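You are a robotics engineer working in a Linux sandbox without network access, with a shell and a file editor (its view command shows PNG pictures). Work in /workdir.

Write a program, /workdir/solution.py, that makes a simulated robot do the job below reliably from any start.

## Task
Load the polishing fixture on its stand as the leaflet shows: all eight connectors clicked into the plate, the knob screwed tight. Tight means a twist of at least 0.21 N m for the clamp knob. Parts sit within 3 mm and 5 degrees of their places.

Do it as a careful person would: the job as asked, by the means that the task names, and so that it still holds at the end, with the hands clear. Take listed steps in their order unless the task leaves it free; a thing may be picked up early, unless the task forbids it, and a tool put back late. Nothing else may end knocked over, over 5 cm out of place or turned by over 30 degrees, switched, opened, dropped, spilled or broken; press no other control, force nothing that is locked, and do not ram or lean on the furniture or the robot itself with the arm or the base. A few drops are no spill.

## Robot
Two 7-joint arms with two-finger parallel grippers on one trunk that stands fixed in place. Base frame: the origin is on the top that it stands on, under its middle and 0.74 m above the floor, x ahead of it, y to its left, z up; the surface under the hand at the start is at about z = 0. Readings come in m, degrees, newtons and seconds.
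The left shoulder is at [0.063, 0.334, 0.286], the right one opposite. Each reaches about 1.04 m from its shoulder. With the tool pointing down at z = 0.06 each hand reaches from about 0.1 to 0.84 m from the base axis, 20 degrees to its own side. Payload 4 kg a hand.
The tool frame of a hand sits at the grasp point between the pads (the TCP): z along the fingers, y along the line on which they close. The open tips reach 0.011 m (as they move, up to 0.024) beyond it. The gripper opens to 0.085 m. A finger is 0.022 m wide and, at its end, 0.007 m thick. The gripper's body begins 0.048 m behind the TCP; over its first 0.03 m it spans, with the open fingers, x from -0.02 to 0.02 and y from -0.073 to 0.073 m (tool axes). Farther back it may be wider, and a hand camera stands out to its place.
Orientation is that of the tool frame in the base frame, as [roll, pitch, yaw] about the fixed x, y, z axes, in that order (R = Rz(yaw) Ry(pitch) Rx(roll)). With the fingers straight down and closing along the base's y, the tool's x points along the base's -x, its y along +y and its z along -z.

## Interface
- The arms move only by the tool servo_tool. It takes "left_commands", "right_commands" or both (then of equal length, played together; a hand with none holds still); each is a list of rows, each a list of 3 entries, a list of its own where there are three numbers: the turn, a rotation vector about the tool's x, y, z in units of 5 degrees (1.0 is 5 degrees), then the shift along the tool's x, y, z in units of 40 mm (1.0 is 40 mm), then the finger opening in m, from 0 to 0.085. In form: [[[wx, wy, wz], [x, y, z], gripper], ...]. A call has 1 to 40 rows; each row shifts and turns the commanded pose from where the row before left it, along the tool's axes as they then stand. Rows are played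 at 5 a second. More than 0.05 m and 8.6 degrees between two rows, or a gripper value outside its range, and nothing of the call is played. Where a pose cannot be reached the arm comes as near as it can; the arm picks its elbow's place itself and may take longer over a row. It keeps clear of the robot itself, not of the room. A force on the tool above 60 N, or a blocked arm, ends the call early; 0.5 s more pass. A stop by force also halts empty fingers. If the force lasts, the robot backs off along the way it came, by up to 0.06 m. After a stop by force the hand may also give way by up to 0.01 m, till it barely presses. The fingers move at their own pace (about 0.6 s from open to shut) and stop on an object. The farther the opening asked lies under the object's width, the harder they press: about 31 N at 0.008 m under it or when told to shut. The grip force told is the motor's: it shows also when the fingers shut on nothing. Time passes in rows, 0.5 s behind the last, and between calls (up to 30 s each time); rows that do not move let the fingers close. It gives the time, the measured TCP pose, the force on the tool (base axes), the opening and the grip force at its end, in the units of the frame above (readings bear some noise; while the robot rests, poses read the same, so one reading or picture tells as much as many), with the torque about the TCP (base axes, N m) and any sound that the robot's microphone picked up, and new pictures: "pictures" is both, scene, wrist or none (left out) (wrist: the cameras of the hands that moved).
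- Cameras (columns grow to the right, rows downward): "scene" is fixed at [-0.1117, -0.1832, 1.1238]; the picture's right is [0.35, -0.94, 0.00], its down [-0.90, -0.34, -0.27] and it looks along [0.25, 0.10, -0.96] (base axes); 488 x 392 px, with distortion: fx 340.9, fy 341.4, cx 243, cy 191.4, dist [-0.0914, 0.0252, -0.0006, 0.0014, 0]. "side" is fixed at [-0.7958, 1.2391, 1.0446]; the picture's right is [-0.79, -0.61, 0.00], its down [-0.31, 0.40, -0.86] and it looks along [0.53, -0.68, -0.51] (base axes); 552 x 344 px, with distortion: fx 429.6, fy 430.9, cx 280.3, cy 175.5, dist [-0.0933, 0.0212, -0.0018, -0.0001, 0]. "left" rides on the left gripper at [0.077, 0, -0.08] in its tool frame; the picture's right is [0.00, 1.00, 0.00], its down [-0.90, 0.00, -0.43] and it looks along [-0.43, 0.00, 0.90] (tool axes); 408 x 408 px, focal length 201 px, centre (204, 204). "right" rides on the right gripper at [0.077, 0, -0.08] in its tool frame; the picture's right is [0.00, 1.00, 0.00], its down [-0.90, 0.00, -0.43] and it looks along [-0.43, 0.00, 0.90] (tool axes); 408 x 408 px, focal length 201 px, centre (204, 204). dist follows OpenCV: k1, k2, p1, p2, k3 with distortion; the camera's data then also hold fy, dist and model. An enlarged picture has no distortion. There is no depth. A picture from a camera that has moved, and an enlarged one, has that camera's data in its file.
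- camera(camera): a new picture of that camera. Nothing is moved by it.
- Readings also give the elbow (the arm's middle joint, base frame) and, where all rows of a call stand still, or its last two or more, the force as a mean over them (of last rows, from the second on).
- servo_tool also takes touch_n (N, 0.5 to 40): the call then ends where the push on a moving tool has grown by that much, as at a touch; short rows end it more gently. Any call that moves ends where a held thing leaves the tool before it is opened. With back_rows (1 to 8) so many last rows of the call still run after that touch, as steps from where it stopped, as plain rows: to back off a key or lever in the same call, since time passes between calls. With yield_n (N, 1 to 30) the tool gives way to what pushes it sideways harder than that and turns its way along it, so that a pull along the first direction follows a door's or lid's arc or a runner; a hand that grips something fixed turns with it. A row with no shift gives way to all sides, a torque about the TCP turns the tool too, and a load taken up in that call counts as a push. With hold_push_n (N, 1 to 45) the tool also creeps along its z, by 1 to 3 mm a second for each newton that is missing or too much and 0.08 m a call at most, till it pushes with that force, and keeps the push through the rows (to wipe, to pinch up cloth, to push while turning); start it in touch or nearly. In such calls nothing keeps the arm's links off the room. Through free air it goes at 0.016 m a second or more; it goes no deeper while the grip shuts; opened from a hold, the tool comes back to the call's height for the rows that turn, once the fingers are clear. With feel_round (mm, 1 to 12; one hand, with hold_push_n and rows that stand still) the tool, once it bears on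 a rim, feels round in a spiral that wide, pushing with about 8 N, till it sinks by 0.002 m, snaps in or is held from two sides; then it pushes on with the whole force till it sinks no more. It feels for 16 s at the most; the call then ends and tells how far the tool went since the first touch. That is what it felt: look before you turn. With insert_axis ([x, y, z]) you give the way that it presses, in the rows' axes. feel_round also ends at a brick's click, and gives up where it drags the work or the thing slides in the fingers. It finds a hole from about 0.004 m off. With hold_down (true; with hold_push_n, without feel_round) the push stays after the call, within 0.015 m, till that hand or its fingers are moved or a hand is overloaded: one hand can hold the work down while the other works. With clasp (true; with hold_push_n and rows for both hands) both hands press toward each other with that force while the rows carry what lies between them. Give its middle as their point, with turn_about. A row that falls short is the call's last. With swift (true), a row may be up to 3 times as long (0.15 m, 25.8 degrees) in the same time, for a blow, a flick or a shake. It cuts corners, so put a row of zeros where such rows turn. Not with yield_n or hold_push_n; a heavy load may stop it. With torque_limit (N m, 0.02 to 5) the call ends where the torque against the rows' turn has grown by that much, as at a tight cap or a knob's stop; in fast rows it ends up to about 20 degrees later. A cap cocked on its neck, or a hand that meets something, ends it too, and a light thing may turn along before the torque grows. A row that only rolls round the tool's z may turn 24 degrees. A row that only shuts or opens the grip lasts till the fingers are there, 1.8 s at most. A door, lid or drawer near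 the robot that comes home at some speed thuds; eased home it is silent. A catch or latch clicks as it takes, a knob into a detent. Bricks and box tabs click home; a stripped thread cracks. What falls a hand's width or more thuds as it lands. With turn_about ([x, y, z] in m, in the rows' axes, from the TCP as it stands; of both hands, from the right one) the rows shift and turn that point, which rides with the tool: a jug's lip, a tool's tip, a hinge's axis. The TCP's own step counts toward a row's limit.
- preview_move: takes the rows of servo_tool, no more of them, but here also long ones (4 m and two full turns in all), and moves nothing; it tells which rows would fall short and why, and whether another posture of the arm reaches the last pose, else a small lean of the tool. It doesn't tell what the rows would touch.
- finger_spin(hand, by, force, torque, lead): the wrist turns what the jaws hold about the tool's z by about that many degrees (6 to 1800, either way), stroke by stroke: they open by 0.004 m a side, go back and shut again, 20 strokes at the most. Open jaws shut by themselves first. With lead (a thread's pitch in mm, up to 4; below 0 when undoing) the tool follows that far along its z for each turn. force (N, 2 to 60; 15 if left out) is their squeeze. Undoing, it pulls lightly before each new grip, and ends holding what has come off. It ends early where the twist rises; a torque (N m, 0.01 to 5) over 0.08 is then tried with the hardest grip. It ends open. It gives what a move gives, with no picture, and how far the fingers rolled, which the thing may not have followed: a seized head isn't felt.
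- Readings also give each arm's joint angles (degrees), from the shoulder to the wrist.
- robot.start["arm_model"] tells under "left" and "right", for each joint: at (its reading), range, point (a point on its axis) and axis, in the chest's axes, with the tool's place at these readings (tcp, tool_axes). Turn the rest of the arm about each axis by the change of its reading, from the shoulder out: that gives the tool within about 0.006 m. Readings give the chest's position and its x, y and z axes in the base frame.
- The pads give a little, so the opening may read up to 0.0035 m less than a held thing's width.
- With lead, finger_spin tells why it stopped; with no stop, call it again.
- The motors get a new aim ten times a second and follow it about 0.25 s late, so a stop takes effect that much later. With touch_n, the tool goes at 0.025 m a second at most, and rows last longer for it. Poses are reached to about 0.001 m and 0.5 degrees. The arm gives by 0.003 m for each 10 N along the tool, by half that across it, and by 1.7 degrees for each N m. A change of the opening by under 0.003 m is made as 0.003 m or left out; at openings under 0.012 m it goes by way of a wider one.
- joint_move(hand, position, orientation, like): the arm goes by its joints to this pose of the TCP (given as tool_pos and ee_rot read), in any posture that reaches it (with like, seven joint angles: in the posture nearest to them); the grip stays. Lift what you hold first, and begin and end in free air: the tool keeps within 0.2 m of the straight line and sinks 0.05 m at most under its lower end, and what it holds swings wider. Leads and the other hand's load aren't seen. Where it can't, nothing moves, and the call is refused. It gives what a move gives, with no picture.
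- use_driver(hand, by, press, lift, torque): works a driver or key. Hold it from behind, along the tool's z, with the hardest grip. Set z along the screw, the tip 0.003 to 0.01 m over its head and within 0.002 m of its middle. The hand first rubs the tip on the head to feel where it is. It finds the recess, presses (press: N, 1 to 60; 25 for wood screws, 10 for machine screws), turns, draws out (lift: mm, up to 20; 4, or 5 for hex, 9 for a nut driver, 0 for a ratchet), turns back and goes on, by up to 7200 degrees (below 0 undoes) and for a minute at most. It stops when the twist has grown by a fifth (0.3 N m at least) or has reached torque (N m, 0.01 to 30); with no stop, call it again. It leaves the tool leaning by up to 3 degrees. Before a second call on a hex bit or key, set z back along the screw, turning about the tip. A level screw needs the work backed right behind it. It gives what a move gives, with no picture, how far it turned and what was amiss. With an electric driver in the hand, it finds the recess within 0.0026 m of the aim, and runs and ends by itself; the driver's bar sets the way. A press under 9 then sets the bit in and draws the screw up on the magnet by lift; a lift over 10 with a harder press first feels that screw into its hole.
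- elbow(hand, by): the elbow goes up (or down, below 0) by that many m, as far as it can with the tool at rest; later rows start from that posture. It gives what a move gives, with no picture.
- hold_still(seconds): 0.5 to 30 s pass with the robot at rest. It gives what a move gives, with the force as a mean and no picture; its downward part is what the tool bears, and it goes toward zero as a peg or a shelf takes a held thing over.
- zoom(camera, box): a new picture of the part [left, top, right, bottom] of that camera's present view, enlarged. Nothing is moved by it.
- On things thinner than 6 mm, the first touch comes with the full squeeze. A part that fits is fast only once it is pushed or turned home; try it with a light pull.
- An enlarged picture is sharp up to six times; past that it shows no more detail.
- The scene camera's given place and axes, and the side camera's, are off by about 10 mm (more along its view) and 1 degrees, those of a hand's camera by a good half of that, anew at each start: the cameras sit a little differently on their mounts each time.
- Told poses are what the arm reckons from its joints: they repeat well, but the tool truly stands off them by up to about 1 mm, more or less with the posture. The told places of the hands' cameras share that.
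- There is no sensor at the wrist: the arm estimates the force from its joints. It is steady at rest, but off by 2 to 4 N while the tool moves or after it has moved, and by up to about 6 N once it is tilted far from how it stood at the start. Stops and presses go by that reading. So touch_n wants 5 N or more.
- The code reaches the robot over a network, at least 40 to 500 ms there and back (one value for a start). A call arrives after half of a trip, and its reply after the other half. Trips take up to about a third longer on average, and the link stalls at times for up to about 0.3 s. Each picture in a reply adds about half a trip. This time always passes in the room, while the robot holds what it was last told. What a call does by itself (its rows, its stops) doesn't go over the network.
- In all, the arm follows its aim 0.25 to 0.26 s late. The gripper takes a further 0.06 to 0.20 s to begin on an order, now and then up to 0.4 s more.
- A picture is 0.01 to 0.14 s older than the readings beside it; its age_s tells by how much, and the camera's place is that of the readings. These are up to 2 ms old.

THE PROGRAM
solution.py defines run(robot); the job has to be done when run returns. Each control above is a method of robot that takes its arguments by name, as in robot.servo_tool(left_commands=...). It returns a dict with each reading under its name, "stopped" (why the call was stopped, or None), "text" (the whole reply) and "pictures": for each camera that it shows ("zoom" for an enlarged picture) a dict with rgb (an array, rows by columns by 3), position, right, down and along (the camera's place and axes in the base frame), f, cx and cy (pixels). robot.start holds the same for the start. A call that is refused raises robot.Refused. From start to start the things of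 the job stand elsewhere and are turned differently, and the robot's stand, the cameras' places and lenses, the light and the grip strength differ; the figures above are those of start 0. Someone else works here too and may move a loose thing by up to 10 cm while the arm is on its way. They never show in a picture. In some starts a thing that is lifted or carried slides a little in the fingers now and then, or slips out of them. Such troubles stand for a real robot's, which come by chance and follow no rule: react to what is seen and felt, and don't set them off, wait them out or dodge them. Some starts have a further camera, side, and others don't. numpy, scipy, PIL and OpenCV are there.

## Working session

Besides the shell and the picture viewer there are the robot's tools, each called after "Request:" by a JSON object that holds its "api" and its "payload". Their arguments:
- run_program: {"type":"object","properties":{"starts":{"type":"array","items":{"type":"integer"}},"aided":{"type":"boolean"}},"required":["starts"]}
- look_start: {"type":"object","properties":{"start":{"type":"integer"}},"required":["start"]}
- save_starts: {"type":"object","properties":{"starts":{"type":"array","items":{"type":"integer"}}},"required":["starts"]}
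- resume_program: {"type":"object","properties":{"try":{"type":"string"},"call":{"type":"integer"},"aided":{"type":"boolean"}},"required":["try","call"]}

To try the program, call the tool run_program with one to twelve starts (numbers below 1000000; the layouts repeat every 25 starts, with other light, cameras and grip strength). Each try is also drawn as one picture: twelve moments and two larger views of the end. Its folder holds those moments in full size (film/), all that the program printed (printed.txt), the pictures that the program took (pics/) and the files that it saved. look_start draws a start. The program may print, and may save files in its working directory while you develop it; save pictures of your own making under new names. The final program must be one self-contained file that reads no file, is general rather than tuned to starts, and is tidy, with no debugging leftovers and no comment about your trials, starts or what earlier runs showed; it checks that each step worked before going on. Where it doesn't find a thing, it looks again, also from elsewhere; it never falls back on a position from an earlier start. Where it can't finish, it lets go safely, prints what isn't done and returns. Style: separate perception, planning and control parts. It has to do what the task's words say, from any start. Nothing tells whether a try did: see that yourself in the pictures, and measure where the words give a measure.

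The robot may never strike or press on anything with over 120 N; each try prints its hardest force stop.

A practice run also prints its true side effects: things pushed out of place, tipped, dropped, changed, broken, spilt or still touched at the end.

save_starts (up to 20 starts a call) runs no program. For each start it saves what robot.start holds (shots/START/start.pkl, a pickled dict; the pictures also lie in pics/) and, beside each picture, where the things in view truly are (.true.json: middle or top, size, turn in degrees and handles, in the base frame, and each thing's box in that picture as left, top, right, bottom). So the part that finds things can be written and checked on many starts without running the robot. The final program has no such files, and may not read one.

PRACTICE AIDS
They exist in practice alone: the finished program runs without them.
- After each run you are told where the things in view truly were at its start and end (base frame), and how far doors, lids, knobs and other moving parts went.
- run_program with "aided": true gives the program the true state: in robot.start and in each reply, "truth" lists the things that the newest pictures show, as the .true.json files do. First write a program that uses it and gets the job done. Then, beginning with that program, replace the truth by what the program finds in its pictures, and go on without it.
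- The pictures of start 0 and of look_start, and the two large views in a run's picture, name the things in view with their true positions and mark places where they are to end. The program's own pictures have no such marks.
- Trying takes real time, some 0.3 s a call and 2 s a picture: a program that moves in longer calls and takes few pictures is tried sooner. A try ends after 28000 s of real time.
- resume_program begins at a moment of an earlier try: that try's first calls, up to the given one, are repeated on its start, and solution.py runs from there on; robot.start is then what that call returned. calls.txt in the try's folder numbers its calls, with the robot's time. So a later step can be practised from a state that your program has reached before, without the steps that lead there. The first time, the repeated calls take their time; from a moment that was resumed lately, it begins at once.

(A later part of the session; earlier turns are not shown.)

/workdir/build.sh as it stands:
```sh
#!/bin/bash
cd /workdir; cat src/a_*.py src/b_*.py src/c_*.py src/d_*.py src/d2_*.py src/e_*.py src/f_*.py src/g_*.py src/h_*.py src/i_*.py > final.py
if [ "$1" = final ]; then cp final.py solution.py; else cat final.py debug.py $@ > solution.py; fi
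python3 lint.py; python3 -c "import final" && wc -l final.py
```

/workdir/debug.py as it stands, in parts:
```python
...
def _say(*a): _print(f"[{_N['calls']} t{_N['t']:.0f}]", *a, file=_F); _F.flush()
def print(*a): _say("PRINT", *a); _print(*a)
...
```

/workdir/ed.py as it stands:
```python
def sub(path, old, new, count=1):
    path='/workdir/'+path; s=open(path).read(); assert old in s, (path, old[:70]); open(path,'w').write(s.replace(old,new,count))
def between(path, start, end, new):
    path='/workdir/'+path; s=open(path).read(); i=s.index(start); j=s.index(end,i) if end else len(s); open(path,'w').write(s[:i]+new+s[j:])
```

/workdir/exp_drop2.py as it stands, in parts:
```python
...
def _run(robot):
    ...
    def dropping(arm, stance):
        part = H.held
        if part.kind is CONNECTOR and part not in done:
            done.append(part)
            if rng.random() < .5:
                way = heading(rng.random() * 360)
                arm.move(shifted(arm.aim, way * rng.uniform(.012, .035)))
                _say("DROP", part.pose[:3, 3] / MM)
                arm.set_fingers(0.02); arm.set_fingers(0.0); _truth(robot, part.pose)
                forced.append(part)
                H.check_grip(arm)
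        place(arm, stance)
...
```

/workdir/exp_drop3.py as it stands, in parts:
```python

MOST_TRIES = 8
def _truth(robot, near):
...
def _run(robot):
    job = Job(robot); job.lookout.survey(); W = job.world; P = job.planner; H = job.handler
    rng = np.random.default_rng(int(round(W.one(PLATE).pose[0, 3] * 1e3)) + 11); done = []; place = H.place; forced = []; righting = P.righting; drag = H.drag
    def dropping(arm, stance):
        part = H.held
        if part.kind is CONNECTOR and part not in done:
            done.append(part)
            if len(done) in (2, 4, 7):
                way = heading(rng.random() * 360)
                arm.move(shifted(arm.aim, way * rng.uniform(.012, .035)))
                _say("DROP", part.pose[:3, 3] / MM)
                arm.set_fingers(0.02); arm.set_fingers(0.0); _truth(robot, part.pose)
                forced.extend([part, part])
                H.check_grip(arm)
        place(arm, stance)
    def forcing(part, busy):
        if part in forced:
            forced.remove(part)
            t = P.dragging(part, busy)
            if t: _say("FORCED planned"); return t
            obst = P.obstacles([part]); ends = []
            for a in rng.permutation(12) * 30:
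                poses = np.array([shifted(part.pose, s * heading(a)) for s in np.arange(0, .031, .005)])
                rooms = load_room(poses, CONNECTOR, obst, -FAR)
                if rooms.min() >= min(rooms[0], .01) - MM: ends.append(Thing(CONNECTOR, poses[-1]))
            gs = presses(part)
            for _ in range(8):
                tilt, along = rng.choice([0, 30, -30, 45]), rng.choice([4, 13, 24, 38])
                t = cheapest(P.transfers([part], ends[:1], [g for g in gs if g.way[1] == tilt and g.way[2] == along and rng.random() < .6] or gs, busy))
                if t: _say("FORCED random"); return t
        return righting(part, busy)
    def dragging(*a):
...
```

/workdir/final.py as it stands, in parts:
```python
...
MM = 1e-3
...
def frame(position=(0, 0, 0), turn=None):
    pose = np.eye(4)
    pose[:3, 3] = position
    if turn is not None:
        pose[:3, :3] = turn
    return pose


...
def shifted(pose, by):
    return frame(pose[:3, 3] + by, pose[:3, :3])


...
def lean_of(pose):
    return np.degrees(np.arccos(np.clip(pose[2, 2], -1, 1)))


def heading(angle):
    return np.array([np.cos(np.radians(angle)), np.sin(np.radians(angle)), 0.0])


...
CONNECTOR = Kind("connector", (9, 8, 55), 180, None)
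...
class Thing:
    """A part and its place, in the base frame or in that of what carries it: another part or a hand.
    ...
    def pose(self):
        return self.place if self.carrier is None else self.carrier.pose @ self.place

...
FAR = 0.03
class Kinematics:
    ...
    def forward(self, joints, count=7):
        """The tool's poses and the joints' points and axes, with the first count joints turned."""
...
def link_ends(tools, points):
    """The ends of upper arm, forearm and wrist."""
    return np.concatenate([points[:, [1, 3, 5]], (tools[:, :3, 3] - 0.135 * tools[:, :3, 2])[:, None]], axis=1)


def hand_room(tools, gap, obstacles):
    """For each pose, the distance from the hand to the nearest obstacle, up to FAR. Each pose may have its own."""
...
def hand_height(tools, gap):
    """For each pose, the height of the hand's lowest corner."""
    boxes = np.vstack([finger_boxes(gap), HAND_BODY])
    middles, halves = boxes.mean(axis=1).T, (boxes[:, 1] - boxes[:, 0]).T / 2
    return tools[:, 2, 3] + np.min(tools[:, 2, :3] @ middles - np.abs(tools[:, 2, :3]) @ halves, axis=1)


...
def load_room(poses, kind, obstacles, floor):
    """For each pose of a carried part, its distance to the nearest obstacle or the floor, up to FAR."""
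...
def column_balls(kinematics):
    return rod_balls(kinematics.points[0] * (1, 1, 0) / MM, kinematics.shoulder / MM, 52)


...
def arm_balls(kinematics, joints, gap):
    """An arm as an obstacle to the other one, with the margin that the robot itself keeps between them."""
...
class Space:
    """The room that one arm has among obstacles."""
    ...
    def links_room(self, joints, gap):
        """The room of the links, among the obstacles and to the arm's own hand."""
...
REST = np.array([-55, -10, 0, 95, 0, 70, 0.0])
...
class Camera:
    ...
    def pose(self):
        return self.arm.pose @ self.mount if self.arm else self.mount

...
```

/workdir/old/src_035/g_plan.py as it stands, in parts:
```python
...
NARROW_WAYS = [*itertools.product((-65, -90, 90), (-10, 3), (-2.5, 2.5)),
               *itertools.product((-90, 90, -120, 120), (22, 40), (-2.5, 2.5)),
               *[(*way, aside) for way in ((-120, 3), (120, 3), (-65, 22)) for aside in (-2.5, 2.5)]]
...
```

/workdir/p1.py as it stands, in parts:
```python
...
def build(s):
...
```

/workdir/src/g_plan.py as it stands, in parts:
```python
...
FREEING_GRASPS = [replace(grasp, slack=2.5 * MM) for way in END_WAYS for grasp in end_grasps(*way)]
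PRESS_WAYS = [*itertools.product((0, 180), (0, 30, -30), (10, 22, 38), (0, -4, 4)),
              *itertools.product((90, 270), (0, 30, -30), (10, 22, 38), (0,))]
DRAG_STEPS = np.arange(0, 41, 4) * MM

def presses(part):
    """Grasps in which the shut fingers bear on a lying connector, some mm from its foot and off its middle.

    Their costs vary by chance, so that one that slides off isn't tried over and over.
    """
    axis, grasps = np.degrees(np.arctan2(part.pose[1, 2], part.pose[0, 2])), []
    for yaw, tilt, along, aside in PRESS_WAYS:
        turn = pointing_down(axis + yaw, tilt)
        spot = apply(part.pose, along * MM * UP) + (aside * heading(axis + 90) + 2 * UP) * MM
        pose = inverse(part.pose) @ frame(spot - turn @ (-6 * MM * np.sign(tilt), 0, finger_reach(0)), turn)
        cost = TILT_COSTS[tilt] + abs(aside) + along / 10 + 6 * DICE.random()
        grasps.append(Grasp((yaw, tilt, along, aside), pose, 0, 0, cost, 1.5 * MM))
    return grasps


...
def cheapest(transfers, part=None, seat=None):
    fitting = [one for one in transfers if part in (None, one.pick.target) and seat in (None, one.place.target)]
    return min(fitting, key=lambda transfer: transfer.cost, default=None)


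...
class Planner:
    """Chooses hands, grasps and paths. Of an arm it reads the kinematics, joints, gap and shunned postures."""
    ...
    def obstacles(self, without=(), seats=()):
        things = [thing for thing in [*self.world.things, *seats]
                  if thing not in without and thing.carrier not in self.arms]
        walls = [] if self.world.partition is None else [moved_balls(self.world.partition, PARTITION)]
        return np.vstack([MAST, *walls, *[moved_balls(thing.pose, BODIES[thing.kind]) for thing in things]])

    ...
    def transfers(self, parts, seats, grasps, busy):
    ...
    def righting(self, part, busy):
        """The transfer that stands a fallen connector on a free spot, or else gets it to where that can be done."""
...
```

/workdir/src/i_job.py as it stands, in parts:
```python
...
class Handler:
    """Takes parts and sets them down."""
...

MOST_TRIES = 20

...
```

Request:
{"api": "resume_program", "payload": {"try": "037_start3", "call": 172}}

```text
start 3: the program ran to its end; ended at 376 s after 38 calls; force stops 0; side effects: wp plug6 is still touched; picture: runs/039_start3/film.png
truly, at the start (base frame, m): polishing plate middle [0.213, 0.188, 0.047], turned 156.0 degrees; boot guide middle [0.264, 0.451, 0.015], turned 110.0 degrees; large ring weight middle [0.281, -0.431, 0.007], turned 53.0 degrees; small ring weight middle [0.486, -0.26, 0.007], turned -78.0 degrees; cured connector middle [0.161, -0.05, 0.036], turned -86.0 degrees; cured connector middle [0.164, -0.092, 0.036], turned -86.0 degrees; cured connector middle [0.167, -0.134, 0.036], turned -86.0 degrees; cured connector middle [0.323, -0.126, 0.036], turned -88.0 degrees; cured connector middle [0.325, -0.168, 0.036],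 turned -88.0 degrees; cured connector middle [0.326, -0.21, 0.036], turned -88.0 degrees; cured connector middle [0.328, -0.252, 0.036], turned -88.0 degrees; clamp knob middle [0.339, 0.158, 0.009], turned -15.0 degrees; leaflet middle [0.492, 0.058, 0.133], turned -88.0 degrees; far connector holder middle [0.326, -0.189, 0.009], turned -88.0 degrees; near connector holder middle [0.166, -0.113, 0.009], turned -86.0 degrees
truly, at the end (base frame, m): polishing plate middle [0.256, 0.0, 0.077], turned 90.0 degrees; boot guide middle [0.264, 0.451, 0.015], turned 110.0 degrees; large ring weight middle [0.281, -0.431, 0.007], turned 53.0 degrees; small ring weight middle [0.486, -0.26, 0.007], turned -78.0 degrees; cured connector middle [0.161, -0.05, 0.036], turned -86.0 degrees; cured connector middle [0.325, -0.168, 0.036], turned -88.0 degrees; cured connector middle [0.222, -0.265, 0.15], turned 0.0 degrees; cured connector middle [0.328, -0.252, 0.036], turned -88.0 degrees; clamp knob middle [0.339, 0.158, 0.009], turned -15.0 degrees; far connector holder middle [0.326, -0.189, 0.009], turned -88.0 degrees; near connector holder middle [0.166, -0.113, 0.009], turned -86.0 degrees; leaflet middle [0.492, 0.058, 0.133], turned -88.0 degrees
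ok [ 59.  36.  -2. 111.  64. -39.  14.] tip[10. 20. 30. 40.] lean[58. 60.] xup[0.82 0.78 0.59] z169.0
ok [ 58.  36.  -2. 108.  73. -41.  27.] tip[14. 28. 42. 55.] lean[60. 61.] xup[0.82 0.72 0.36] z170.0
ok [ 57.  37.  -2. 106.  80. -43.  36.] tip[17. 33. 50. 65.] lean[60. 60.] xup[0.82 0.67 0.16] z168.0
REFUSED [ 57.  37.  -1. 103.  88. -45.  46.] tip[20. 40. 59. 75.] lean[61. 59.] xup[ 0.82  0.59 -0.06] z169.0
REFUSED [ 55.  38.  -1.  98. 103. -49.  65.] tip[26. 51. 74. 90.] lean[61. 55.] xup[ 0.82  0.42 -0.42] z169.0
REFUSED [ 53.  38.  -1.  94. 117. -53.  84.] tip[32. 63. 87. 97.] lean[61. 48.] xup[ 0.82  0.21 -0.63] z169.0
ok [ 60.  40.  -2. 104.  65. -41.  10.] tip[10. 20. 30. 40.] lean[61. 65.] xup[0.82 0.81 0.63] z169.0
ok [ 60.  42.  -2.  97.  75. -45.  22.] tip[14. 29. 43. 57.] lean[63. 66.] xup[0.82 0.75 0.39] z169.0
ok [ 59.  43.  -2.  93.  82. -47.  29.] tip[17. 34. 51. 67.] lean[64. 66.] xup[0.82 0.7  0.19] z168.0
REFUSED [ 59.  44.  -1.  88.  90. -50.  38.] tip[20. 41. 61. 78.] lean[65. 65.] xup[ 0.81  0.63 -0.05] z169.0
REFUSED [ 58.  47.  -1.  78. 106. -55.  55.] tip[27. 53. 77. 94.] lean[66. 60.] xup[ 0.81  0.45 -0.44] z169.0
REFUSED [ 56.  50.  -1.  69. 121. -61.  72.] tip[33. 65. 90. 99.] lean[67. 51.] xup[ 0.81  0.24 -0.65] z169.0
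ok [ 62.  35.  -3. 120.  39. -32.  42.] tip[12. 24. 36. 48.] lean[55. 55.] xup[0.81 0.71 0.41] z169.0
ok [ 62.  35.  -3. 120.  39. -32.  82.] tip[20. 40. 60. 77.] lean[55. 55.] xup[ 0.82  0.52 -0.14] z169.0
REFUSED [ 62.  35.  -3. 120.  39. -32. 122.] tip[ 29.  56.  81. 101.] lean[55. 55.] xup[ 0.82  0.28 -0.63] z169.0
ok [  62.   35.   -3.  120.   39.  -32. -118.] tip[20. 41. 60. 78.] lean[55. 55.] xup[ 0.82  0.53 -0.14] z169.0
ok [ 62.  35.  -3. 120.  89. -32. -18.] tip[ 5. 11. 16. 21.] lean[50. 42.] xup[0.82 0.75 0.62] z117.0
ok [ 62.  35.  -3. 120. 129. -32. -18.] tip[10. 19. 28. 36.] lean[44. 26.] xup[0.82 0.65 0.36] z70.0
ok [ 62.  35.  -3. 120.  89. -32.  42.] tip[17. 33. 48. 60.] lean[50. 42.] xup[0.82 0.57 0.09] z117.0
ok [ 62.  35.  -3. 120.  89. -32. -78.] tip[ 7. 15. 23. 31.] lean[50. 42.] xup[0.82 0.73 0.53] z117.0
ok [ 62.  35.  -3. 120. 129. -32. -78.] tip[ 5. 13. 22. 32.] lean[44. 26.] xup[0.82 0.68 0.4 ] z70.0
REFUSED [ 62.  35.  -3.  90.  89. -32.  42.] tip[22. 45. 68. 89.] lean[62. 63.] xup[ 0.82  0.53 -0.31] z168.0
ok [ 62.  35.  -3.  90.  39. -32.  72.] tip[23. 47. 71. 95.] lean[68. 83.] xup[ 0.82  0.57 -0.21] z168.0
end {'calls': 38, 't': 375.6, 'pics': 0}
```

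```bash
cd /workdir && cat > j2.py <<'EOF'
from p2 import *
def rep(s,side,q0,goals):
    st,W,K=build(s); k=K[side]; o=K['right' if side=='left' else 'left']
    for tag,g in goals:
        q=np.linspace(q0,g,13); T,Pt,_=k.forward(q)
        cam=T[:,:3,3]+T[:,:3,:3]@np.array([.085,0,-.09])
        other=arm_balls(o,REST,.017); big=other+(0,0,0,.06)
        sp=Space(k,other); own=column_balls(k)+(0,0,0,.06)
        ends=link_ends(T,Pt)
        print(tag,np.array(g),'tcp',(T[-1,:3,3]*1e3).round(),'handlow',(hand_height(T,.009)*1e3)[[0,6,12]].round(),'camz',(cam[:,2].min()*1e3).round(),'other',(hand_room(T,.009,big).min()*1e3+60).round(),'links',(sp.links_room(q,.009).min()*1e3).round(),'wristz',(ends[[0,6,12],2,2]*1e3).round())
q0=np.array([62,35,-3,120,39,-32,-18.])
rep(3,'left',q0,[('ok ',[57,37,-2,106,80,-43,36]),('REF',[57,37,-1,103,88,-45,46]),('ok ',[59,43,-2,93,82,-47,29]),('REF',[59,44,-1,88,90,-50,38]),('ok ',[62,35,-3,120,39,-32,82]),('REF',[62,35,-3,120,39,-32,122]),('ok ',[62,35,-3,120,39,-32,-118]),('ok ',[62,35,-3,120,89,-32,42]),('REF',[62,35,-3,90,89,-32,42]),('ok ',[62,35,-3,90,39,-32,72]),('ok ',[62,35,-3,120,129,-32,-18]),('ok ',[52,41,-9,91,83,-44,18])])
rep(2,'right',np.array([-12,26,0,108,-141,-47,-104.]),[('REF',[14,38,20,129,-46,-43,2]),('REF',[49,45,45,130,-59,-29,-5])])
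rep(18,'left',np.array([82,33,20,85,-12,64,-149.]),[('REF',[79,53,0,45,0,82,-80]),('REF',[88,42,20,72,-21,55,-156]),('ok ',[68,55,-34,46,30,83,-102]),('ok ',[84,59,41,40,-48,96,-61])])
EOF
python3 j2.py
```

```text
ok  [ 57  37  -2 106  80 -43  36] tcp [ 197. -298.  217.] handlow [142. 174. 184.] camz 276.0 other 43.0 links 30.0 wristz [346. 357. 371.]
REF [ 57  37  -1 103  88 -45  46] tcp [ 194. -296.  221.] handlow [142. 180. 190.] camz 261.0 other 42.0 links 30.0 wristz [346. 361. 381.]
ok  [ 59  43  -2  93  82 -47  29] tcp [ 196. -368.  243.] handlow [142. 191. 203.] camz 287.0 other 16.0 links 30.0 wristz [346. 354. 368.]
REF [ 59  44  -1  88  90 -50  38] tcp [ 194. -372.  248.] handlow [142. 197. 210.] camz 282.0 other 16.0 links 30.0 wristz [346. 358. 378.]
ok  [ 62  35  -3 120  39 -32  82] tcp [ 221. -258.  165.] handlow [142. 138. 139.] camz 207.0 other 59.0 links 30.0 wristz [346. 346. 346.]
REF [ 62  35  -3 120  39 -32 122] tcp [ 221. -258.  165.] handlow [142. 139. 127.] camz 166.0 other 58.0 links 30.0 wristz [346. 346. 346.]
ok  [  62   35   -3  120   39  -32 -118] tcp [ 221. -258.  166.] handlow [142. 138. 139.] camz 205.0 other 84.0 links 30.0 wristz [346. 346. 346.]
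ok  [ 62  35  -3 120  89 -32  42] tcp [ 117. -183.  114.] handlow [142. 115.  87.] camz 190.0 other 52.0 links 30.0 wristz [346. 346. 346.]
REF [ 62  35  -3  90  89 -32  42] tcp [ 220. -386.  307.] handlow [142. 211. 272.] camz 287.0 other 10.0 links 30.0 wristz [346. 390. 451.]
ok  [ 62  35  -3  90  39 -32  72] tcp [ 308. -423.  408.] handlow [142. 238. 351.] camz 287.0 other 55.0 links 30.0 wristz [346. 390. 451.]
ok  [ 62  35  -3 120 129 -32 -18] tcp [107. -81.  69.] handlow [142.  93.  39.] camz 181.0 other 52.0 links 30.0 wristz [346. 346. 346.]
ok  [ 52  41  -9  91  83 -44  18] tcp [ 234. -373.  291.] handlow [142. 212. 247.] camz 287.0 other 37.0 links 30.0 wristz [346. 366. 397.]
REF [ 14  38  20 129 -46 -43   2] tcp [ 585. -526.  172.] handlow [146. 169. 151.] camz 203.0 other 90.0 links 30.0 wristz [446. 370. 318.]
REF [ 49  45  45 130 -59 -29  -5] tcp [ 570. -422.  168.] handlow [146. 145. 147.] camz 192.0 other 90.0 links 30.0 wristz [446. 354. 314.]
REF [ 79  53   0  45   0  82 -80] tcp [ 182. -306.  186.] handlow [165. 164. 161.] camz 276.0 other 7.0 links 19.0 wristz [499. 498. 496.]
REF [  88   42   20   72  -21   55 -156] tcp [ 181. -303.  181.] handlow [165. 158. 154.] camz 246.0 other 9.0 links 30.0 wristz [499. 491. 480.]
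ok  [  68   55  -34   46   30   83 -102] tcp [ 192. -309.  196.] handlow [165. 152. 170.] camz 274.0 other 13.0 links 18.0 wristz [499. 486. 505.]
ok  [ 84  59  41  40 -48  96 -61] tcp [ 179. -307.  191.] handlow [165. 169. 164.] camz 255.0 other 27.0 links 30.0 wristz [499. 502. 489.]
```

```bash
cd /workdir && cat > t.py <<'EOF'
from ed import *
between('src/g_plan.py','PRESS_WAYS =','DRAG_STEPS =','''PRESS_WAYS = [*itertools.product((0, 180), (0,), (10, 22, 38), (0, -4, 4)),
              *itertools.product((90, 270), (0,), (10, 22, 38), (0,)),
              *itertools.product((0, 90, 180, 270), (30, -30), (9, 18), (0,))]
''')
sub('src/g_plan.py','frame(spot - turn @ (-6 * MM','frame(spot - turn @ (-9 * MM')
sub('src/i_job.py','MOST_TRIES = 20','MOST_TRIES = 30')
sub('exp_drop3.py','MOST_TRIES = 8','MOST_TRIES = 14')
sub('exp_drop3.py','''                forced.extend([part, part])
''','''                forced.append(part)
''')
between('exp_drop3.py','            obst = P.obstacles','        return righting(part, busy)','''            if part.pose[2, 3] < .006 and lean_of(part.pose) > 87:
                obst = P.obstacles([part]); ends = []
                for a in rng.permutation(12) * 30:
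                    poses = np.array([shifted(part.pose, s * heading(a)) for s in np.arange(0, .031, .005)])
                    rooms = load_room(poses, CONNECTOR, obst, -FAR)
                    if rooms.min() >= min(rooms[0], .01) - MM: ends.append(Thing(CONNECTOR, poses[-1]))
                t = cheapest(P.transfers([part], ends[:1], [g for g in presses(part) if g.way[1] and g.way[0] % 180], busy))
                if t: _say("FORCED random"); return t
''')
sub('exp_drop3.py',')) + 11)',')) + 23)')
EOF
python3 t.py; ./build.sh exp_drop3.py | tail -3
```

```text
long lines []
DUPLICATES []
2349 final.py
```

Request:
{"api": "run_program", "payload": {"starts": [0,4,6,7,11,13,15,18], "aided": true}}

```text
start 0: the program ran to its end; ended at 558 s after 479 calls; force stops 0; side effects: none; picture: runs/040_start0/film.png
truly, at the start (base frame, m): polishing plate middle [0.221, 0.239, 0.047], turned 32.0 degrees; boot guide middle [0.197, 0.452, 0.015], turned -12.0 degrees; large ring weight middle [0.296, -0.411, 0.007], turned -36.0 degrees; small ring weight middle [0.011, -0.189, 0.007], turned -132.0 degrees; cured connector middle [0.213, -0.131, 0.036], turned -86.0 degrees; cured connector middle [0.216, -0.173, 0.036], turned -86.0 degrees; cured connector middle [0.219, -0.215, 0.036], turned -86.0 degrees; cured connector middle [0.221, -0.257, 0.036], turned -86.0 degrees; cured connector middle [0.341, -0.121, 0.036], turned -112.0 degrees; cured connector middle [0.326, -0.16, 0.036], turned -112.0 degrees; cured connector middle [0.31, -0.199, 0.036], turned -112.0 degrees; cured connector middle [0.295, -0.238, 0.036], turned -112.0 degrees; clamp knob middle [0.121, -0.059, 0.009], turned -91.0 degrees; leaflet middle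 [0.509, -0.003, 0.133], turned -93.0 degrees; far connector holder middle [0.318, -0.179, 0.009], turned -112.0 degrees; near connector holder middle [0.217, -0.194, 0.009], turned -86.0 degrees
truly, at the end (base frame, m): polishing plate middle [0.255, 0.0, 0.077], turned 90.0 degrees; boot guide middle [0.197, 0.452, 0.015], turned -12.0 degrees; large ring weight middle [0.296, -0.411, 0.007], turned -36.0 degrees; small ring weight middle [0.011, -0.189, 0.007], turned -132.0 degrees; cured connector middle [0.211, -0.018, 0.062], turned -90.0 degrees; cured connector middle [0.237, 0.044, 0.061], turned -91.0 degrees; cured connector middle [0.237, -0.045, 0.061], turned -90.0 degrees; cured connector middle [0.211, 0.018, 0.061], turned -90.0 degrees; cured connector middle [0.273, -0.045, 0.061], turned -90.0 degrees; clamp knob middle [0.121, -0.059, 0.009], turned -91.0 degrees
Setback: the connector slipped out.
Setback: the connector slipped out.
Setback: the connector slipped out.
end {'calls': 475, 't': 558.5, 'pics': 159}

start 4: the program ran to its end; ended at 669 s after 360 calls; force stops 0; side effects: wp plug0 is still touched; picture: runs/040_start4/film.png
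truly, at the start (base frame, m): polishing plate middle [0.022, 0.171, 0.047], turned -97.0 degrees; boot guide middle [0.282, 0.462, 0.015], turned 66.0 degrees; large ring weight middle [0.193, -0.336, 0.007], turned 32.0 degrees; small ring weight middle [0.312, -0.123, 0.007], turned 96.0 degrees; cured connector middle [0.068, -0.065, 0.036], turned -82.0 degrees; cured connector middle [0.073, -0.106, 0.036], turned -82.0 degrees; cured connector middle [0.079, -0.148, 0.036], turned -82.0 degrees; cured connector middle [0.084, -0.189, 0.036], turned -82.0 degrees; cured connector middle [0.192, -0.094, 0.036], turned -70.0 degrees; cured connector middle [0.206, -0.134, 0.036], turned -70.0 degrees; cured connector middle [0.221, -0.173, 0.036], turned -70.0 degrees; cured connector middle [0.235, -0.212, 0.036], turned -70.0 degrees; clamp knob middle [0.218, 0.197, 0.009], turned 152.0 degrees; leaflet middle [0.481, -0.004, 0.133], turned -84.0 degrees; far connector holder middle [0.214, -0.153, 0.009], turned -70.0 degrees
truly, at the end (base frame, m): polishing plate middle [0.205, 0.05, 0.077], turned -91.0 degrees; boot guide middle [0.282, 0.462, 0.015], turned 66.0 degrees; large ring weight middle [0.193, -0.336, 0.007], turned 32.0 degrees; small ring weight middle [0.312, -0.123, 0.007], turned 96.0 degrees; cured connector middle [0.037, -0.044, 0.035], turned -28.0 degrees; cured connector middle [0.187, 0.094, 0.061], turned -91.0 degrees; cured connector middle [0.186, 0.005, 0.061], turned -90.0 degrees; cured connector middle [0.161, 0.068, 0.062], turned 89.0 degrees; cured connector middle [0.223, 0.005, 0.061], turned -90.0 degrees; cured connector middle [0.206, -0.162, 0.036], turned -70.0 degrees; cured connector middle [0.221, -0.173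, 0.036], turned -70.0 degrees; cured connector middle [0.249, 0.031, 0.061], turned -90.0 degrees; clamp knob middle [0.218, 0.197, 0.009], turned 152.0 degrees
Setback: the connector slipped out.
Setback: no grasp brings the connector on.
Setback: no grasp brings the connector on.
Setback: no grasp brings the connector on.
Setback: no grasp brings the connector on.
Setback: no grasp brings the connector on.
Setback: no grasp brings the connector on.
Setback: no grasp brings the connector on.
Setback: no grasp brings the connector on.
Setback: no grasp brings the connector on.
Setback: no grasp brings the connector on.
Setback: no grasp brings the connector on.
Setback: no grasp brings the connector on.
Setback: no grasp brings the connector on.
Setback: no grasp brings the connector on.
Setback: no grasp brings the connector on.
EXP too many setbacks in a row
Setback: no grasp brings the connector on.
Setback: no grasp brings the connector on.
Setback: no grasp brings the connector on.
Setback: no grasp brings the connector on.
Setback: no grasp brings the connector on.
Setback: no grasp brings the connector on.
Setback: no grasp brings the connector on.
Setback: no grasp brings the connector on.
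Setback: no grasp brings the connector on.
Setback: no grasp brings the connector on.
Setback: no grasp brings the connector on.
Setback: no grasp brings the connector on.
Setback: no grasp brings the connector on.
Setback: no grasp brings the connector on.
Setback: no grasp brings the connector on.
EXP too many setbacks in a row
Setback: the connector slipped out.
Setback: the connector slipped out.
Setback: the connector isn't seen in its place.
Setback: no grasp brings the connector on.
Setback: no grasp brings the connector on.
Setback: no grasp brings the connector on.
Setback: no grasp brings the connector on.
Setback: no grasp brings the connector on.
Setback: no grasp brings the connector on.
Setback: no grasp brings the connector on.
Setback: no grasp brings the connector on.
Setback: no grasp brings the connector on.
Setback: no grasp brings the connector on.
Setback: no grasp brings the connector on.
Setback: no grasp brings the connector on.
Setback: no grasp brings the connector on.
Setback: no grasp brings the connector on.
Setback: no grasp brings the connector on.
EXP too many setbacks in a row
end {'calls': 354, 't': 669.2, 'pics': 147}

start 6: the program ran to its end; ended at 648 s after 479 calls; force stops 0; side effects: none; picture: runs/040_start6/film.png
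truly, at the start (base frame, m): polishing plate middle [0.13, 0.156, 0.047], turned 132.0 degrees; boot guide middle [0.246, 0.357, 0.015], turned -15.0 degrees; large ring weight middle [0.208, -0.377, 0.007], turned -161.0 degrees; small ring weight middle [0.363, -0.374, 0.007], turned -147.0 degrees; cured connector middle [0.161, -0.044, 0.036], turned -88.0 degrees; cured connector middle [0.163, -0.086, 0.036], turned -88.0 degrees; cured connector middle [0.164, -0.128, 0.036], turned -88.0 degrees; cured connector middle [0.165, -0.17, 0.036], turned -88.0 degrees; cured connector middle [0.232, -0.13, 0.036], turned -84.0 degrees; cured connector middle [0.237, -0.172, 0.036], turned -84.0 degrees; cured connector middle [0.241, -0.214, 0.036], turned -84.0 degrees; cured connector middle [0.246, -0.255, 0.036], turned -84.0 degrees; clamp knob middle [0.361, 0.319, 0.009], turned 71.0 degrees; leaflet middle [0.501, -0.012, 0.133], turned -79.0 degrees; far connector holder middle [0.239, -0.193, 0.009], turned -84.0 degrees
truly, at the end (base frame, m): polishing plate middle [0.255, 0.0, 0.077], turned 89.0 degrees; boot guide middle [0.246, 0.357, 0.015], turned -15.0 degrees; large ring weight middle [0.208, -0.377, 0.007], turned -161.0 degrees; small ring weight middle [0.363, -0.374, 0.007], turned -147.0 degrees; cured connector middle [0.21, -0.018, 0.061], turned -91.0 degrees; cured connector middle [0.211, 0.019, 0.061], turned 88.0 degrees; cured connector middle [0.237, 0.044, 0.061], turned -91.0 degrees; cured connector middle [0.236, -0.044, 0.061], turned -90.0 degrees; cured connector middle [0.273, -0.045, 0.061], turned -90.0 degrees; cured connector middle [0.274, 0.044, 0.061], turned 90.0 degrees; cured connector middle [0.299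, -0.019, 0.061], turned -90.0 degrees; cured connector middle [0.299, 0.018, 0.061], turned 89.0 degrees; clamp knob middle [0.361, 0.319, 0.009], turned 71.0 degrees
Setback: the polishing plate isn't seen in its place.
Setback: the connector slipped out.
Setback: the connector slipped out.
Setback: the connector slipped out.
end {'calls': 474, 't': 648.1, 'pics': 154}

start 7: the program ran to its end; ended at 1419 s after 763 calls; force stops 0; side effects: none; picture: runs/040_start7/film.png
truly, at the start (base frame, m): polishing plate middle [0.243, 0.027, 0.047], turned -50.0 degrees; boot guide middle [0.358, 0.27, 0.015], turned 83.0 degrees; large ring weight middle [0.214, -0.611, 0.007], turned 75.0 degrees; small ring weight middle [0.422, -0.524, 0.007], turned 133.0 degrees; cured connector middle [0.15, -0.315, 0.036], turned -79.0 degrees; cured connector middle [0.158, -0.356, 0.036], turned -79.0 degrees; cured connector middle [0.166, -0.398, 0.036], turned -79.0 degrees; cured connector middle [0.174, -0.439, 0.036], turned -79.0 degrees; cured connector middle [0.284, -0.377, 0.036], turned -75.0 degrees; cured connector middle [0.295, -0.418, 0.036], turned -75.0 degrees; cured connector middle [0.306, -0.458, 0.036], turned -75.0 degrees; cured connector middle [0.317, -0.499, 0.036], turned -75.0 degrees; clamp knob middle [0.442, 0.014, 0.009], turned 85.0 degrees; leaflet middle [0.462, -0.242, 0.133], turned -92.0 degrees; far connector holder middle [0.3, -0.438, 0.009], turned -75.0 degrees; near connector holder middle [0.162, -0.377, 0.009], turned -79.0 degrees
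truly, at the end (base frame, m): polishing plate middle [0.17, -0.191, 0.065], turned -82.0 degrees; boot guide middle [0.358, 0.27, 0.015], turned 83.0 degrees; large ring weight middle [0.214, -0.611, 0.007], turned 75.0 degrees; small ring weight middle [0.422, -0.524, 0.007], turned 133.0 degrees; cured connector middle [0.167, -0.169, 0.029], turned 98.0 degrees; cured connector middle [0.236, -0.325, 0.028], turned -134.0 degrees; cured connector middle [0.234, -0.431, 0.004], turned 10.0 degrees; cured connector middle [0.151, -0.151, 0.04], turned 97.0 degrees; cured connector middle [0.186, -0.145, 0.05], turned -82.0 degrees; cured connector middle [0.347, -0.428, 0.004], turned 179.0 degrees; cured connector middle [0.219, -0.203, 0.063], turned -82.0 degrees; cured connector middle [0.214, -0.166, 0.06], turned 98.0 degrees; clamp knob middle [0.442, 0.014, 0.009], turned 85.0 degrees
ctor on.
Setback: no grasp brings the connector on.
Setback: no grasp brings the connector on.
Setback: no grasp brings the connector on.
Setback: no grasp brings the connector on.
EXP too many setbacks in a row
Setback: a joint move was refused: it found no way there; nothing moved.
Setback: the connector slipped out.
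Setback: the fingers met something beside the connector.
Setback: the fingers met something beside the connector.
Setback: the fingers met something beside the connector.
Setback: the fingers met something beside the connector.
Setback: the fingers met something beside the connector.
Setback: the fingers met something beside the connector.
Setback: the fingers met something beside the connector.
Setback: the fingers met something beside the connector.
Setback: the fingers met something beside the connector.
Setback: the fingers met something beside the connector.
Setback: the fingers met something beside the connector.
Setback: the fingers met something beside the connector.
Setback: the fingers met something beside the connector.
EXP too many setbacks in a row
Setback: the connector slipped out.
Setback: the fingers didn't close on the connector.
Setback: the connector isn't seen in its place.
Setback: the connector isn't seen in its place.
Setback: the connector isn't seen in its place.
Setback: the fingers didn't close on the connector.
Setback: the fingers didn't close on the connector.
Setback: the fingers didn't close on the connector.
Setback: the connector isn't seen in its place.
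Setback: the fingers didn't close on the connector.
Setback: the fingers didn't close on the connector.
Setback: the connector isn't seen in its place.
Setback: the fingers didn't close on the connector.
Setback: the fingers didn't close on the connector.
EXP too many setbacks in a row
Setback: the fingers met something beside the connector.
Setback: the fingers met something beside the connector.
Setback: the fingers met something beside the connector.
Setback: the fingers met something beside the connector.
Setback: the connector has slid in the fingers.
Setback: the fingers met something beside the connector.
Setback: the fingers met something beside the connector.
Setback: the fingers met something beside the connector.
Setback: the fingers met something beside the connector.
Setback: the fingers met something beside the connector.
Setback: the connector isn't seen in its place.
EXP the connector isn't found
end {'calls': 755, 't': 1419.2, 'pics': 293}

start 11: the program ran to its end; ended at 624 s after 463 calls; force stops 0; side effects: none; picture: runs/040_start11/film.png
truly, at the start (base frame, m): polishing plate middle [0.183, 0.195, 0.047], turned 92.0 degrees; boot guide middle [0.231, 0.401, 0.015], turned 153.0 degrees; large ring weight middle [0.302, -0.396, 0.007], turned -81.0 degrees; small ring weight middle [0.047, -0.129, 0.007], turned -53.0 degrees; cured connector middle [0.212, -0.124, 0.036], turned -85.0 degrees; cured connector middle [0.215, -0.166, 0.036], turned -85.0 degrees; cured connector middle [0.218, -0.208, 0.036], turned -85.0 degrees; cured connector middle [0.222, -0.25, 0.036], turned -85.0 degrees; cured connector middle [0.312, -0.121, 0.036], turned -69.0 degrees; cured connector middle [0.327, -0.16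, 0.036], turned -69.0 degrees; cured connector middle [0.343, -0.2, 0.036], turned -69.0 degrees; cured connector middle [0.358, -0.239, 0.036], turned -69.0 degrees; clamp knob middle [0.366, 0.227, 0.009], turned -37.0 degrees; leaflet middle [0.523, -0.08, 0.133], turned -89.0 degrees; far connector holder middle [0.335, -0.18, 0.009], turned -69.0 degrees; near connector holder middle [0.217, -0.187, 0.009], turned -85.0 degrees
truly, at the end (base frame, m): polishing plate middle [0.255, 0.0, 0.077], turned 90.0 degrees; boot guide middle [0.231, 0.401, 0.015], turned 153.0 degrees; large ring weight middle [0.302, -0.396, 0.007], turned -81.0 degrees; small ring weight middle [0.047, -0.129, 0.007], turned -53.0 degrees; cured connector middle [0.237, -0.045, 0.061], turned -90.0 degrees; cured connector middle [0.236, 0.044, 0.061], turned -90.0 degrees; cured connector middle [0.211, -0.019, 0.061], turned -90.0 degrees; cured connector middle [0.211, 0.018, 0.061], turned 91.0 degrees; cured connector middle [0.273, 0.044, 0.061], turned -90.0 degrees; cured connector middle [0.3, -0.018, 0.061], turned -90.0 degrees; cured connector middle [0.274, -0.044, 0.061], turned -90.0 degrees; cured connector middle [0.299, 0.019, 0.061], turned -89.0 degrees; clamp knob middle [0.366, 0.227, 0.009], turned -37.0 degrees
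Setback: the connector slipped out.
Setback: a joint move was refused: it found no way there; nothing moved.
Setback: the connector slipped out.
Setback: the connector slipped out.
Setback: the connector isn't seen in its place.
end {'calls': 458, 't': 624.0, 'pics': 158}

start 13: the program ran to its end; ended at 644 s after 484 calls; force stops 0; side effects: none; picture: runs/040_start13/film.png
truly, at the start (base frame, m): polishing plate middle [0.25, 0.318, 0.047], turned -74.0 degrees; boot guide middle [0.218, 0.553, 0.015], turned 153.0 degrees; large ring weight middle [-0.012, -0.237, 0.007], turned -80.0 degrees; small ring weight middle [0.256, -0.223, 0.007], turned 103.0 degrees; cured connector middle [0.095, 0.051, 0.036], turned -73.0 degrees; cured connector middle [0.107, 0.011, 0.036], turned -73.0 degrees; cured connector middle [0.12, -0.029, 0.036], turned -73.0 degrees; cured connector middle [0.132, -0.069, 0.036], turned -73.0 degrees; cured connector middle [0.247, -0.041, 0.036], turned -57.0 degrees; cured connector middle [0.27, -0.076, 0.036], turned -57.0 degrees; cured connector middle [0.293, -0.111, 0.036], turned -57.0 degrees; cured connector middle [0.316, -0.146, 0.036], turned -57.0 degrees; clamp knob middle [0.073, 0.127, 0.009], turned 36.0 degrees; leaflet middle [0.462, 0.047, 0.133], turned -91.0 degrees; far connector holder middle [0.281, -0.093, 0.009], turned -57.0 degrees; near connector holder middle [0.113, -0.009, 0.009], turned -73.0 degrees
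truly, at the end (base frame, m): polishing plate middle [0.205, 0.1, 0.077], turned -90.0 degrees; boot guide middle [0.218, 0.553, 0.015], turned 153.0 degrees; large ring weight middle [-0.012, -0.237, 0.007], turned -80.0 degrees; small ring weight middle [0.256, -0.223, 0.007], turned 103.0 degrees; cured connector middle [0.16, 0.081, 0.062], turned -90.0 degrees; cured connector middle [0.16, 0.118, 0.061], turned -90.0 degrees; cured connector middle [0.186, 0.145, 0.061], turned -90.0 degrees; cured connector middle [0.186, 0.055, 0.061], turned 89.0 degrees; cured connector middle [0.223, 0.144, 0.061], turned -90.0 degrees; cured connector middle [0.249, 0.118, 0.061], turned -89.0 degrees; cured connector middle [0.249, 0.081, 0.062], turned -89.0 degrees; cured connector middle [0.223, 0.055, 0.061], turned -91.0 degrees; clamp knob middle [0.073, 0.127, 0.009], turned 36.0 degrees
Setback: the polishing plate isn't seen in its place.
Setback: the connector slipped out.
Setback: the fingers didn't close on the connector.
Setback: the connector slipped out.
Setback: a joint move was refused: it found no way there; nothing moved.
Setback: a joint move was refused: it found no way there; nothing moved.
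Setback: a joint move was refused: it found no way there; nothing moved.
Setback: a joint move was refused: it found no way there; nothing moved.
Setback: a joint move was refused: it found no way there; nothing moved.
Setback: a joint move was refused: it found no way there; nothing moved.
Setback: a joint move was refused: it found no way there; nothing moved.
Setback: the connector slipped out.
Setback: a joint move was refused: it found no way there; nothing moved.
end {'calls': 480, 't': 644.2, 'pics': 158}

start 15: the program ran to its end; ended at 532 s after 434 calls; force stops 0; side effects: none; picture: runs/040_start15/film.png
truly, at the start (base frame, m): polishing plate middle [0.197, 0.17, 0.047], turned -122.0 degrees; boot guide middle [0.289, 0.389, 0.015], turned 157.0 degrees; large ring weight middle [0.414, -0.348, 0.007], turned -102.0 degrees; small ring weight middle [0.385, -0.2, 0.007], turned -176.0 degrees; cured connector middle [0.189, -0.174, 0.036], turned -98.0 degrees; cured connector middle [0.183, -0.216, 0.036], turned -98.0 degrees; cured connector middle [0.177, -0.257, 0.036], turned -98.0 degrees; cured connector middle [0.172, -0.299, 0.036], turned -98.0 degrees; cured connector middle [0.289, -0.129, 0.036], turned -84.0 degrees; cured connector middle [0.294, -0.171, 0.036], turned -84.0 degrees; cured connector middle [0.298, -0.213, 0.036], turned -84.0 degrees; cured connector middle [0.302, -0.255, 0.036], turned -84.0 degrees; clamp knob middle [0.497, 0.268, 0.009], turned -43.0 degrees; leaflet middle [0.533, -0.077, 0.133], turned -87.0 degrees; far connector holder middle [0.296, -0.192, 0.009], turned -84.0 degrees; near connector holder middle [0.18, -0.237, 0.009], turned -98.0 degrees
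truly, at the end (base frame, m): polishing plate middle [0.255, 0.0, 0.077], turned -90.0 degrees; boot guide middle [0.289, 0.389, 0.015], turned 157.0 degrees; large ring weight middle [0.414, -0.348, 0.007], turned -102.0 degrees; small ring weight middle [0.385, -0.2, 0.007], turned -176.0 degrees; cured connector middle [0.237, 0.045, 0.061], turned -90.0 degrees; cured connector middle [0.237, -0.044, 0.061], turned -90.0 degrees; cured connector middle [0.212, -0.017, 0.061], turned -90.0 degrees; cured connector middle [0.211, 0.019, 0.061], turned 90.0 degrees; cured connector middle [0.3, 0.018, 0.061], turned -90.0 degrees; cured connector middle [0.3, -0.018, 0.061], turned -91.0 degrees; cured connector middle [0.273, -0.044, 0.061], turned -91.0 degrees; cured connector middle [0.274, 0.045, 0.062], turned -90.0 degrees; clamp knob middle [0.497, 0.268, 0.009], turned -43.0 degrees
Setback: the connector slipped out.
Setback: the connector slipped out.
Setback: the connector slipped out.
end {'calls': 429, 't': 531.5, 'pics': 153}

start 18: the program ran to its end; ended at 579 s after 375 calls; force stops 0; side effects: none; picture: runs/040_start18/film.png
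truly, at the start (base frame, m): polishing plate middle [0.119, 0.104, 0.047], turned 86.0 degrees; boot guide middle [0.356, 0.302, 0.015], turned -56.0 degrees; large ring weight middle [0.288, -0.469, 0.007], turned 99.0 degrees; small ring weight middle [0.434, -0.338, 0.007], turned -29.0 degrees; cured connector middle [0.178, -0.263, 0.036], turned -89.0 degrees; cured connector middle [0.179, -0.305, 0.036], turned -89.0 degrees; cured connector middle [0.179, -0.347, 0.036], turned -89.0 degrees; cured connector middle [0.18, -0.389, 0.036], turned -89.0 degrees; cured connector middle [0.271, -0.229, 0.036], turned -98.0 degrees; cured connector middle [0.266, -0.27, 0.036], turned -98.0 degrees; cured connector middle [0.26, -0.312, 0.036], turned -98.0 degrees; cured connector middle [0.255, -0.354, 0.036], turned -98.0 degrees; clamp knob middle [0.371, 0.132, 0.009], turned 177.0 degrees; leaflet middle [0.517, -0.065, 0.133], turned -89.0 degrees; far connector holder middle [0.263, -0.291, 0.009], turned -98.0 degrees; near connector holder middle [0.179, -0.326, 0.009], turned -89.0 degrees
truly, at the end (base frame, m): polishing plate middle [0.255, -0.1, 0.077], turned 90.0 degrees; boot guide middle [0.356, 0.302, 0.015], turned -56.0 degrees; large ring weight middle [0.288, -0.469, 0.007], turned 99.0 degrees; small ring weight middle [0.434, -0.338, 0.007], turned -29.0 degrees; cured connector middle [0.237, -0.144, 0.061], turned -89.0 degrees; cured connector middle [0.211, -0.082, 0.061], turned 90.0 degrees; cured connector middle [0.211, -0.118, 0.061], turned -90.0 degrees; cured connector middle [0.123, -0.381, 0.005], turned 7.0 degrees; cured connector middle [0.273, -0.055, 0.061], turned -90.0 degrees; cured connector middle [0.299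, -0.118, 0.061], turned -89.0 degrees; cured connector middle [0.299, -0.081, 0.061], turned -89.0 degrees; cured connector middle [0.273, -0.144, 0.061], turned -90.0 degrees; clamp knob middle [0.371, 0.132, 0.009], turned 177.0 degrees
Setback: the connector slipped out.
Setback: the connector slipped out.
Setback: a joint move was refused: it found no way there; nothing moved.
Setback: a joint move was refused: it found no way there; nothing moved.
Setback: a joint move was refused: it found no way there; nothing moved.
Setback: a joint move was refused: it found no way there; nothing moved.
Setback: the connector slipped out.
Setback: no grasp brings the connector on.
Setback: no grasp brings the connector on.
Setback: no grasp brings the connector on.
Setback: no grasp brings the connector on.
Setback: no grasp brings the connector on.
Setback: no grasp brings the connector on.
Setback: no grasp brings the connector on.
Setback: no grasp brings the connector on.
Setback: no grasp brings the connector on.
Setback: no grasp brings the connector on.
Setback: no grasp brings the connector on.
Setback: no grasp brings the connector on.
Setback: no grasp brings the connector on.
Setback: no grasp brings the connector on.
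Setback: no grasp brings the connector on.
EXP too many setbacks in a row
end {'calls': 370, 't': 578.9, 'pics': 123}
```

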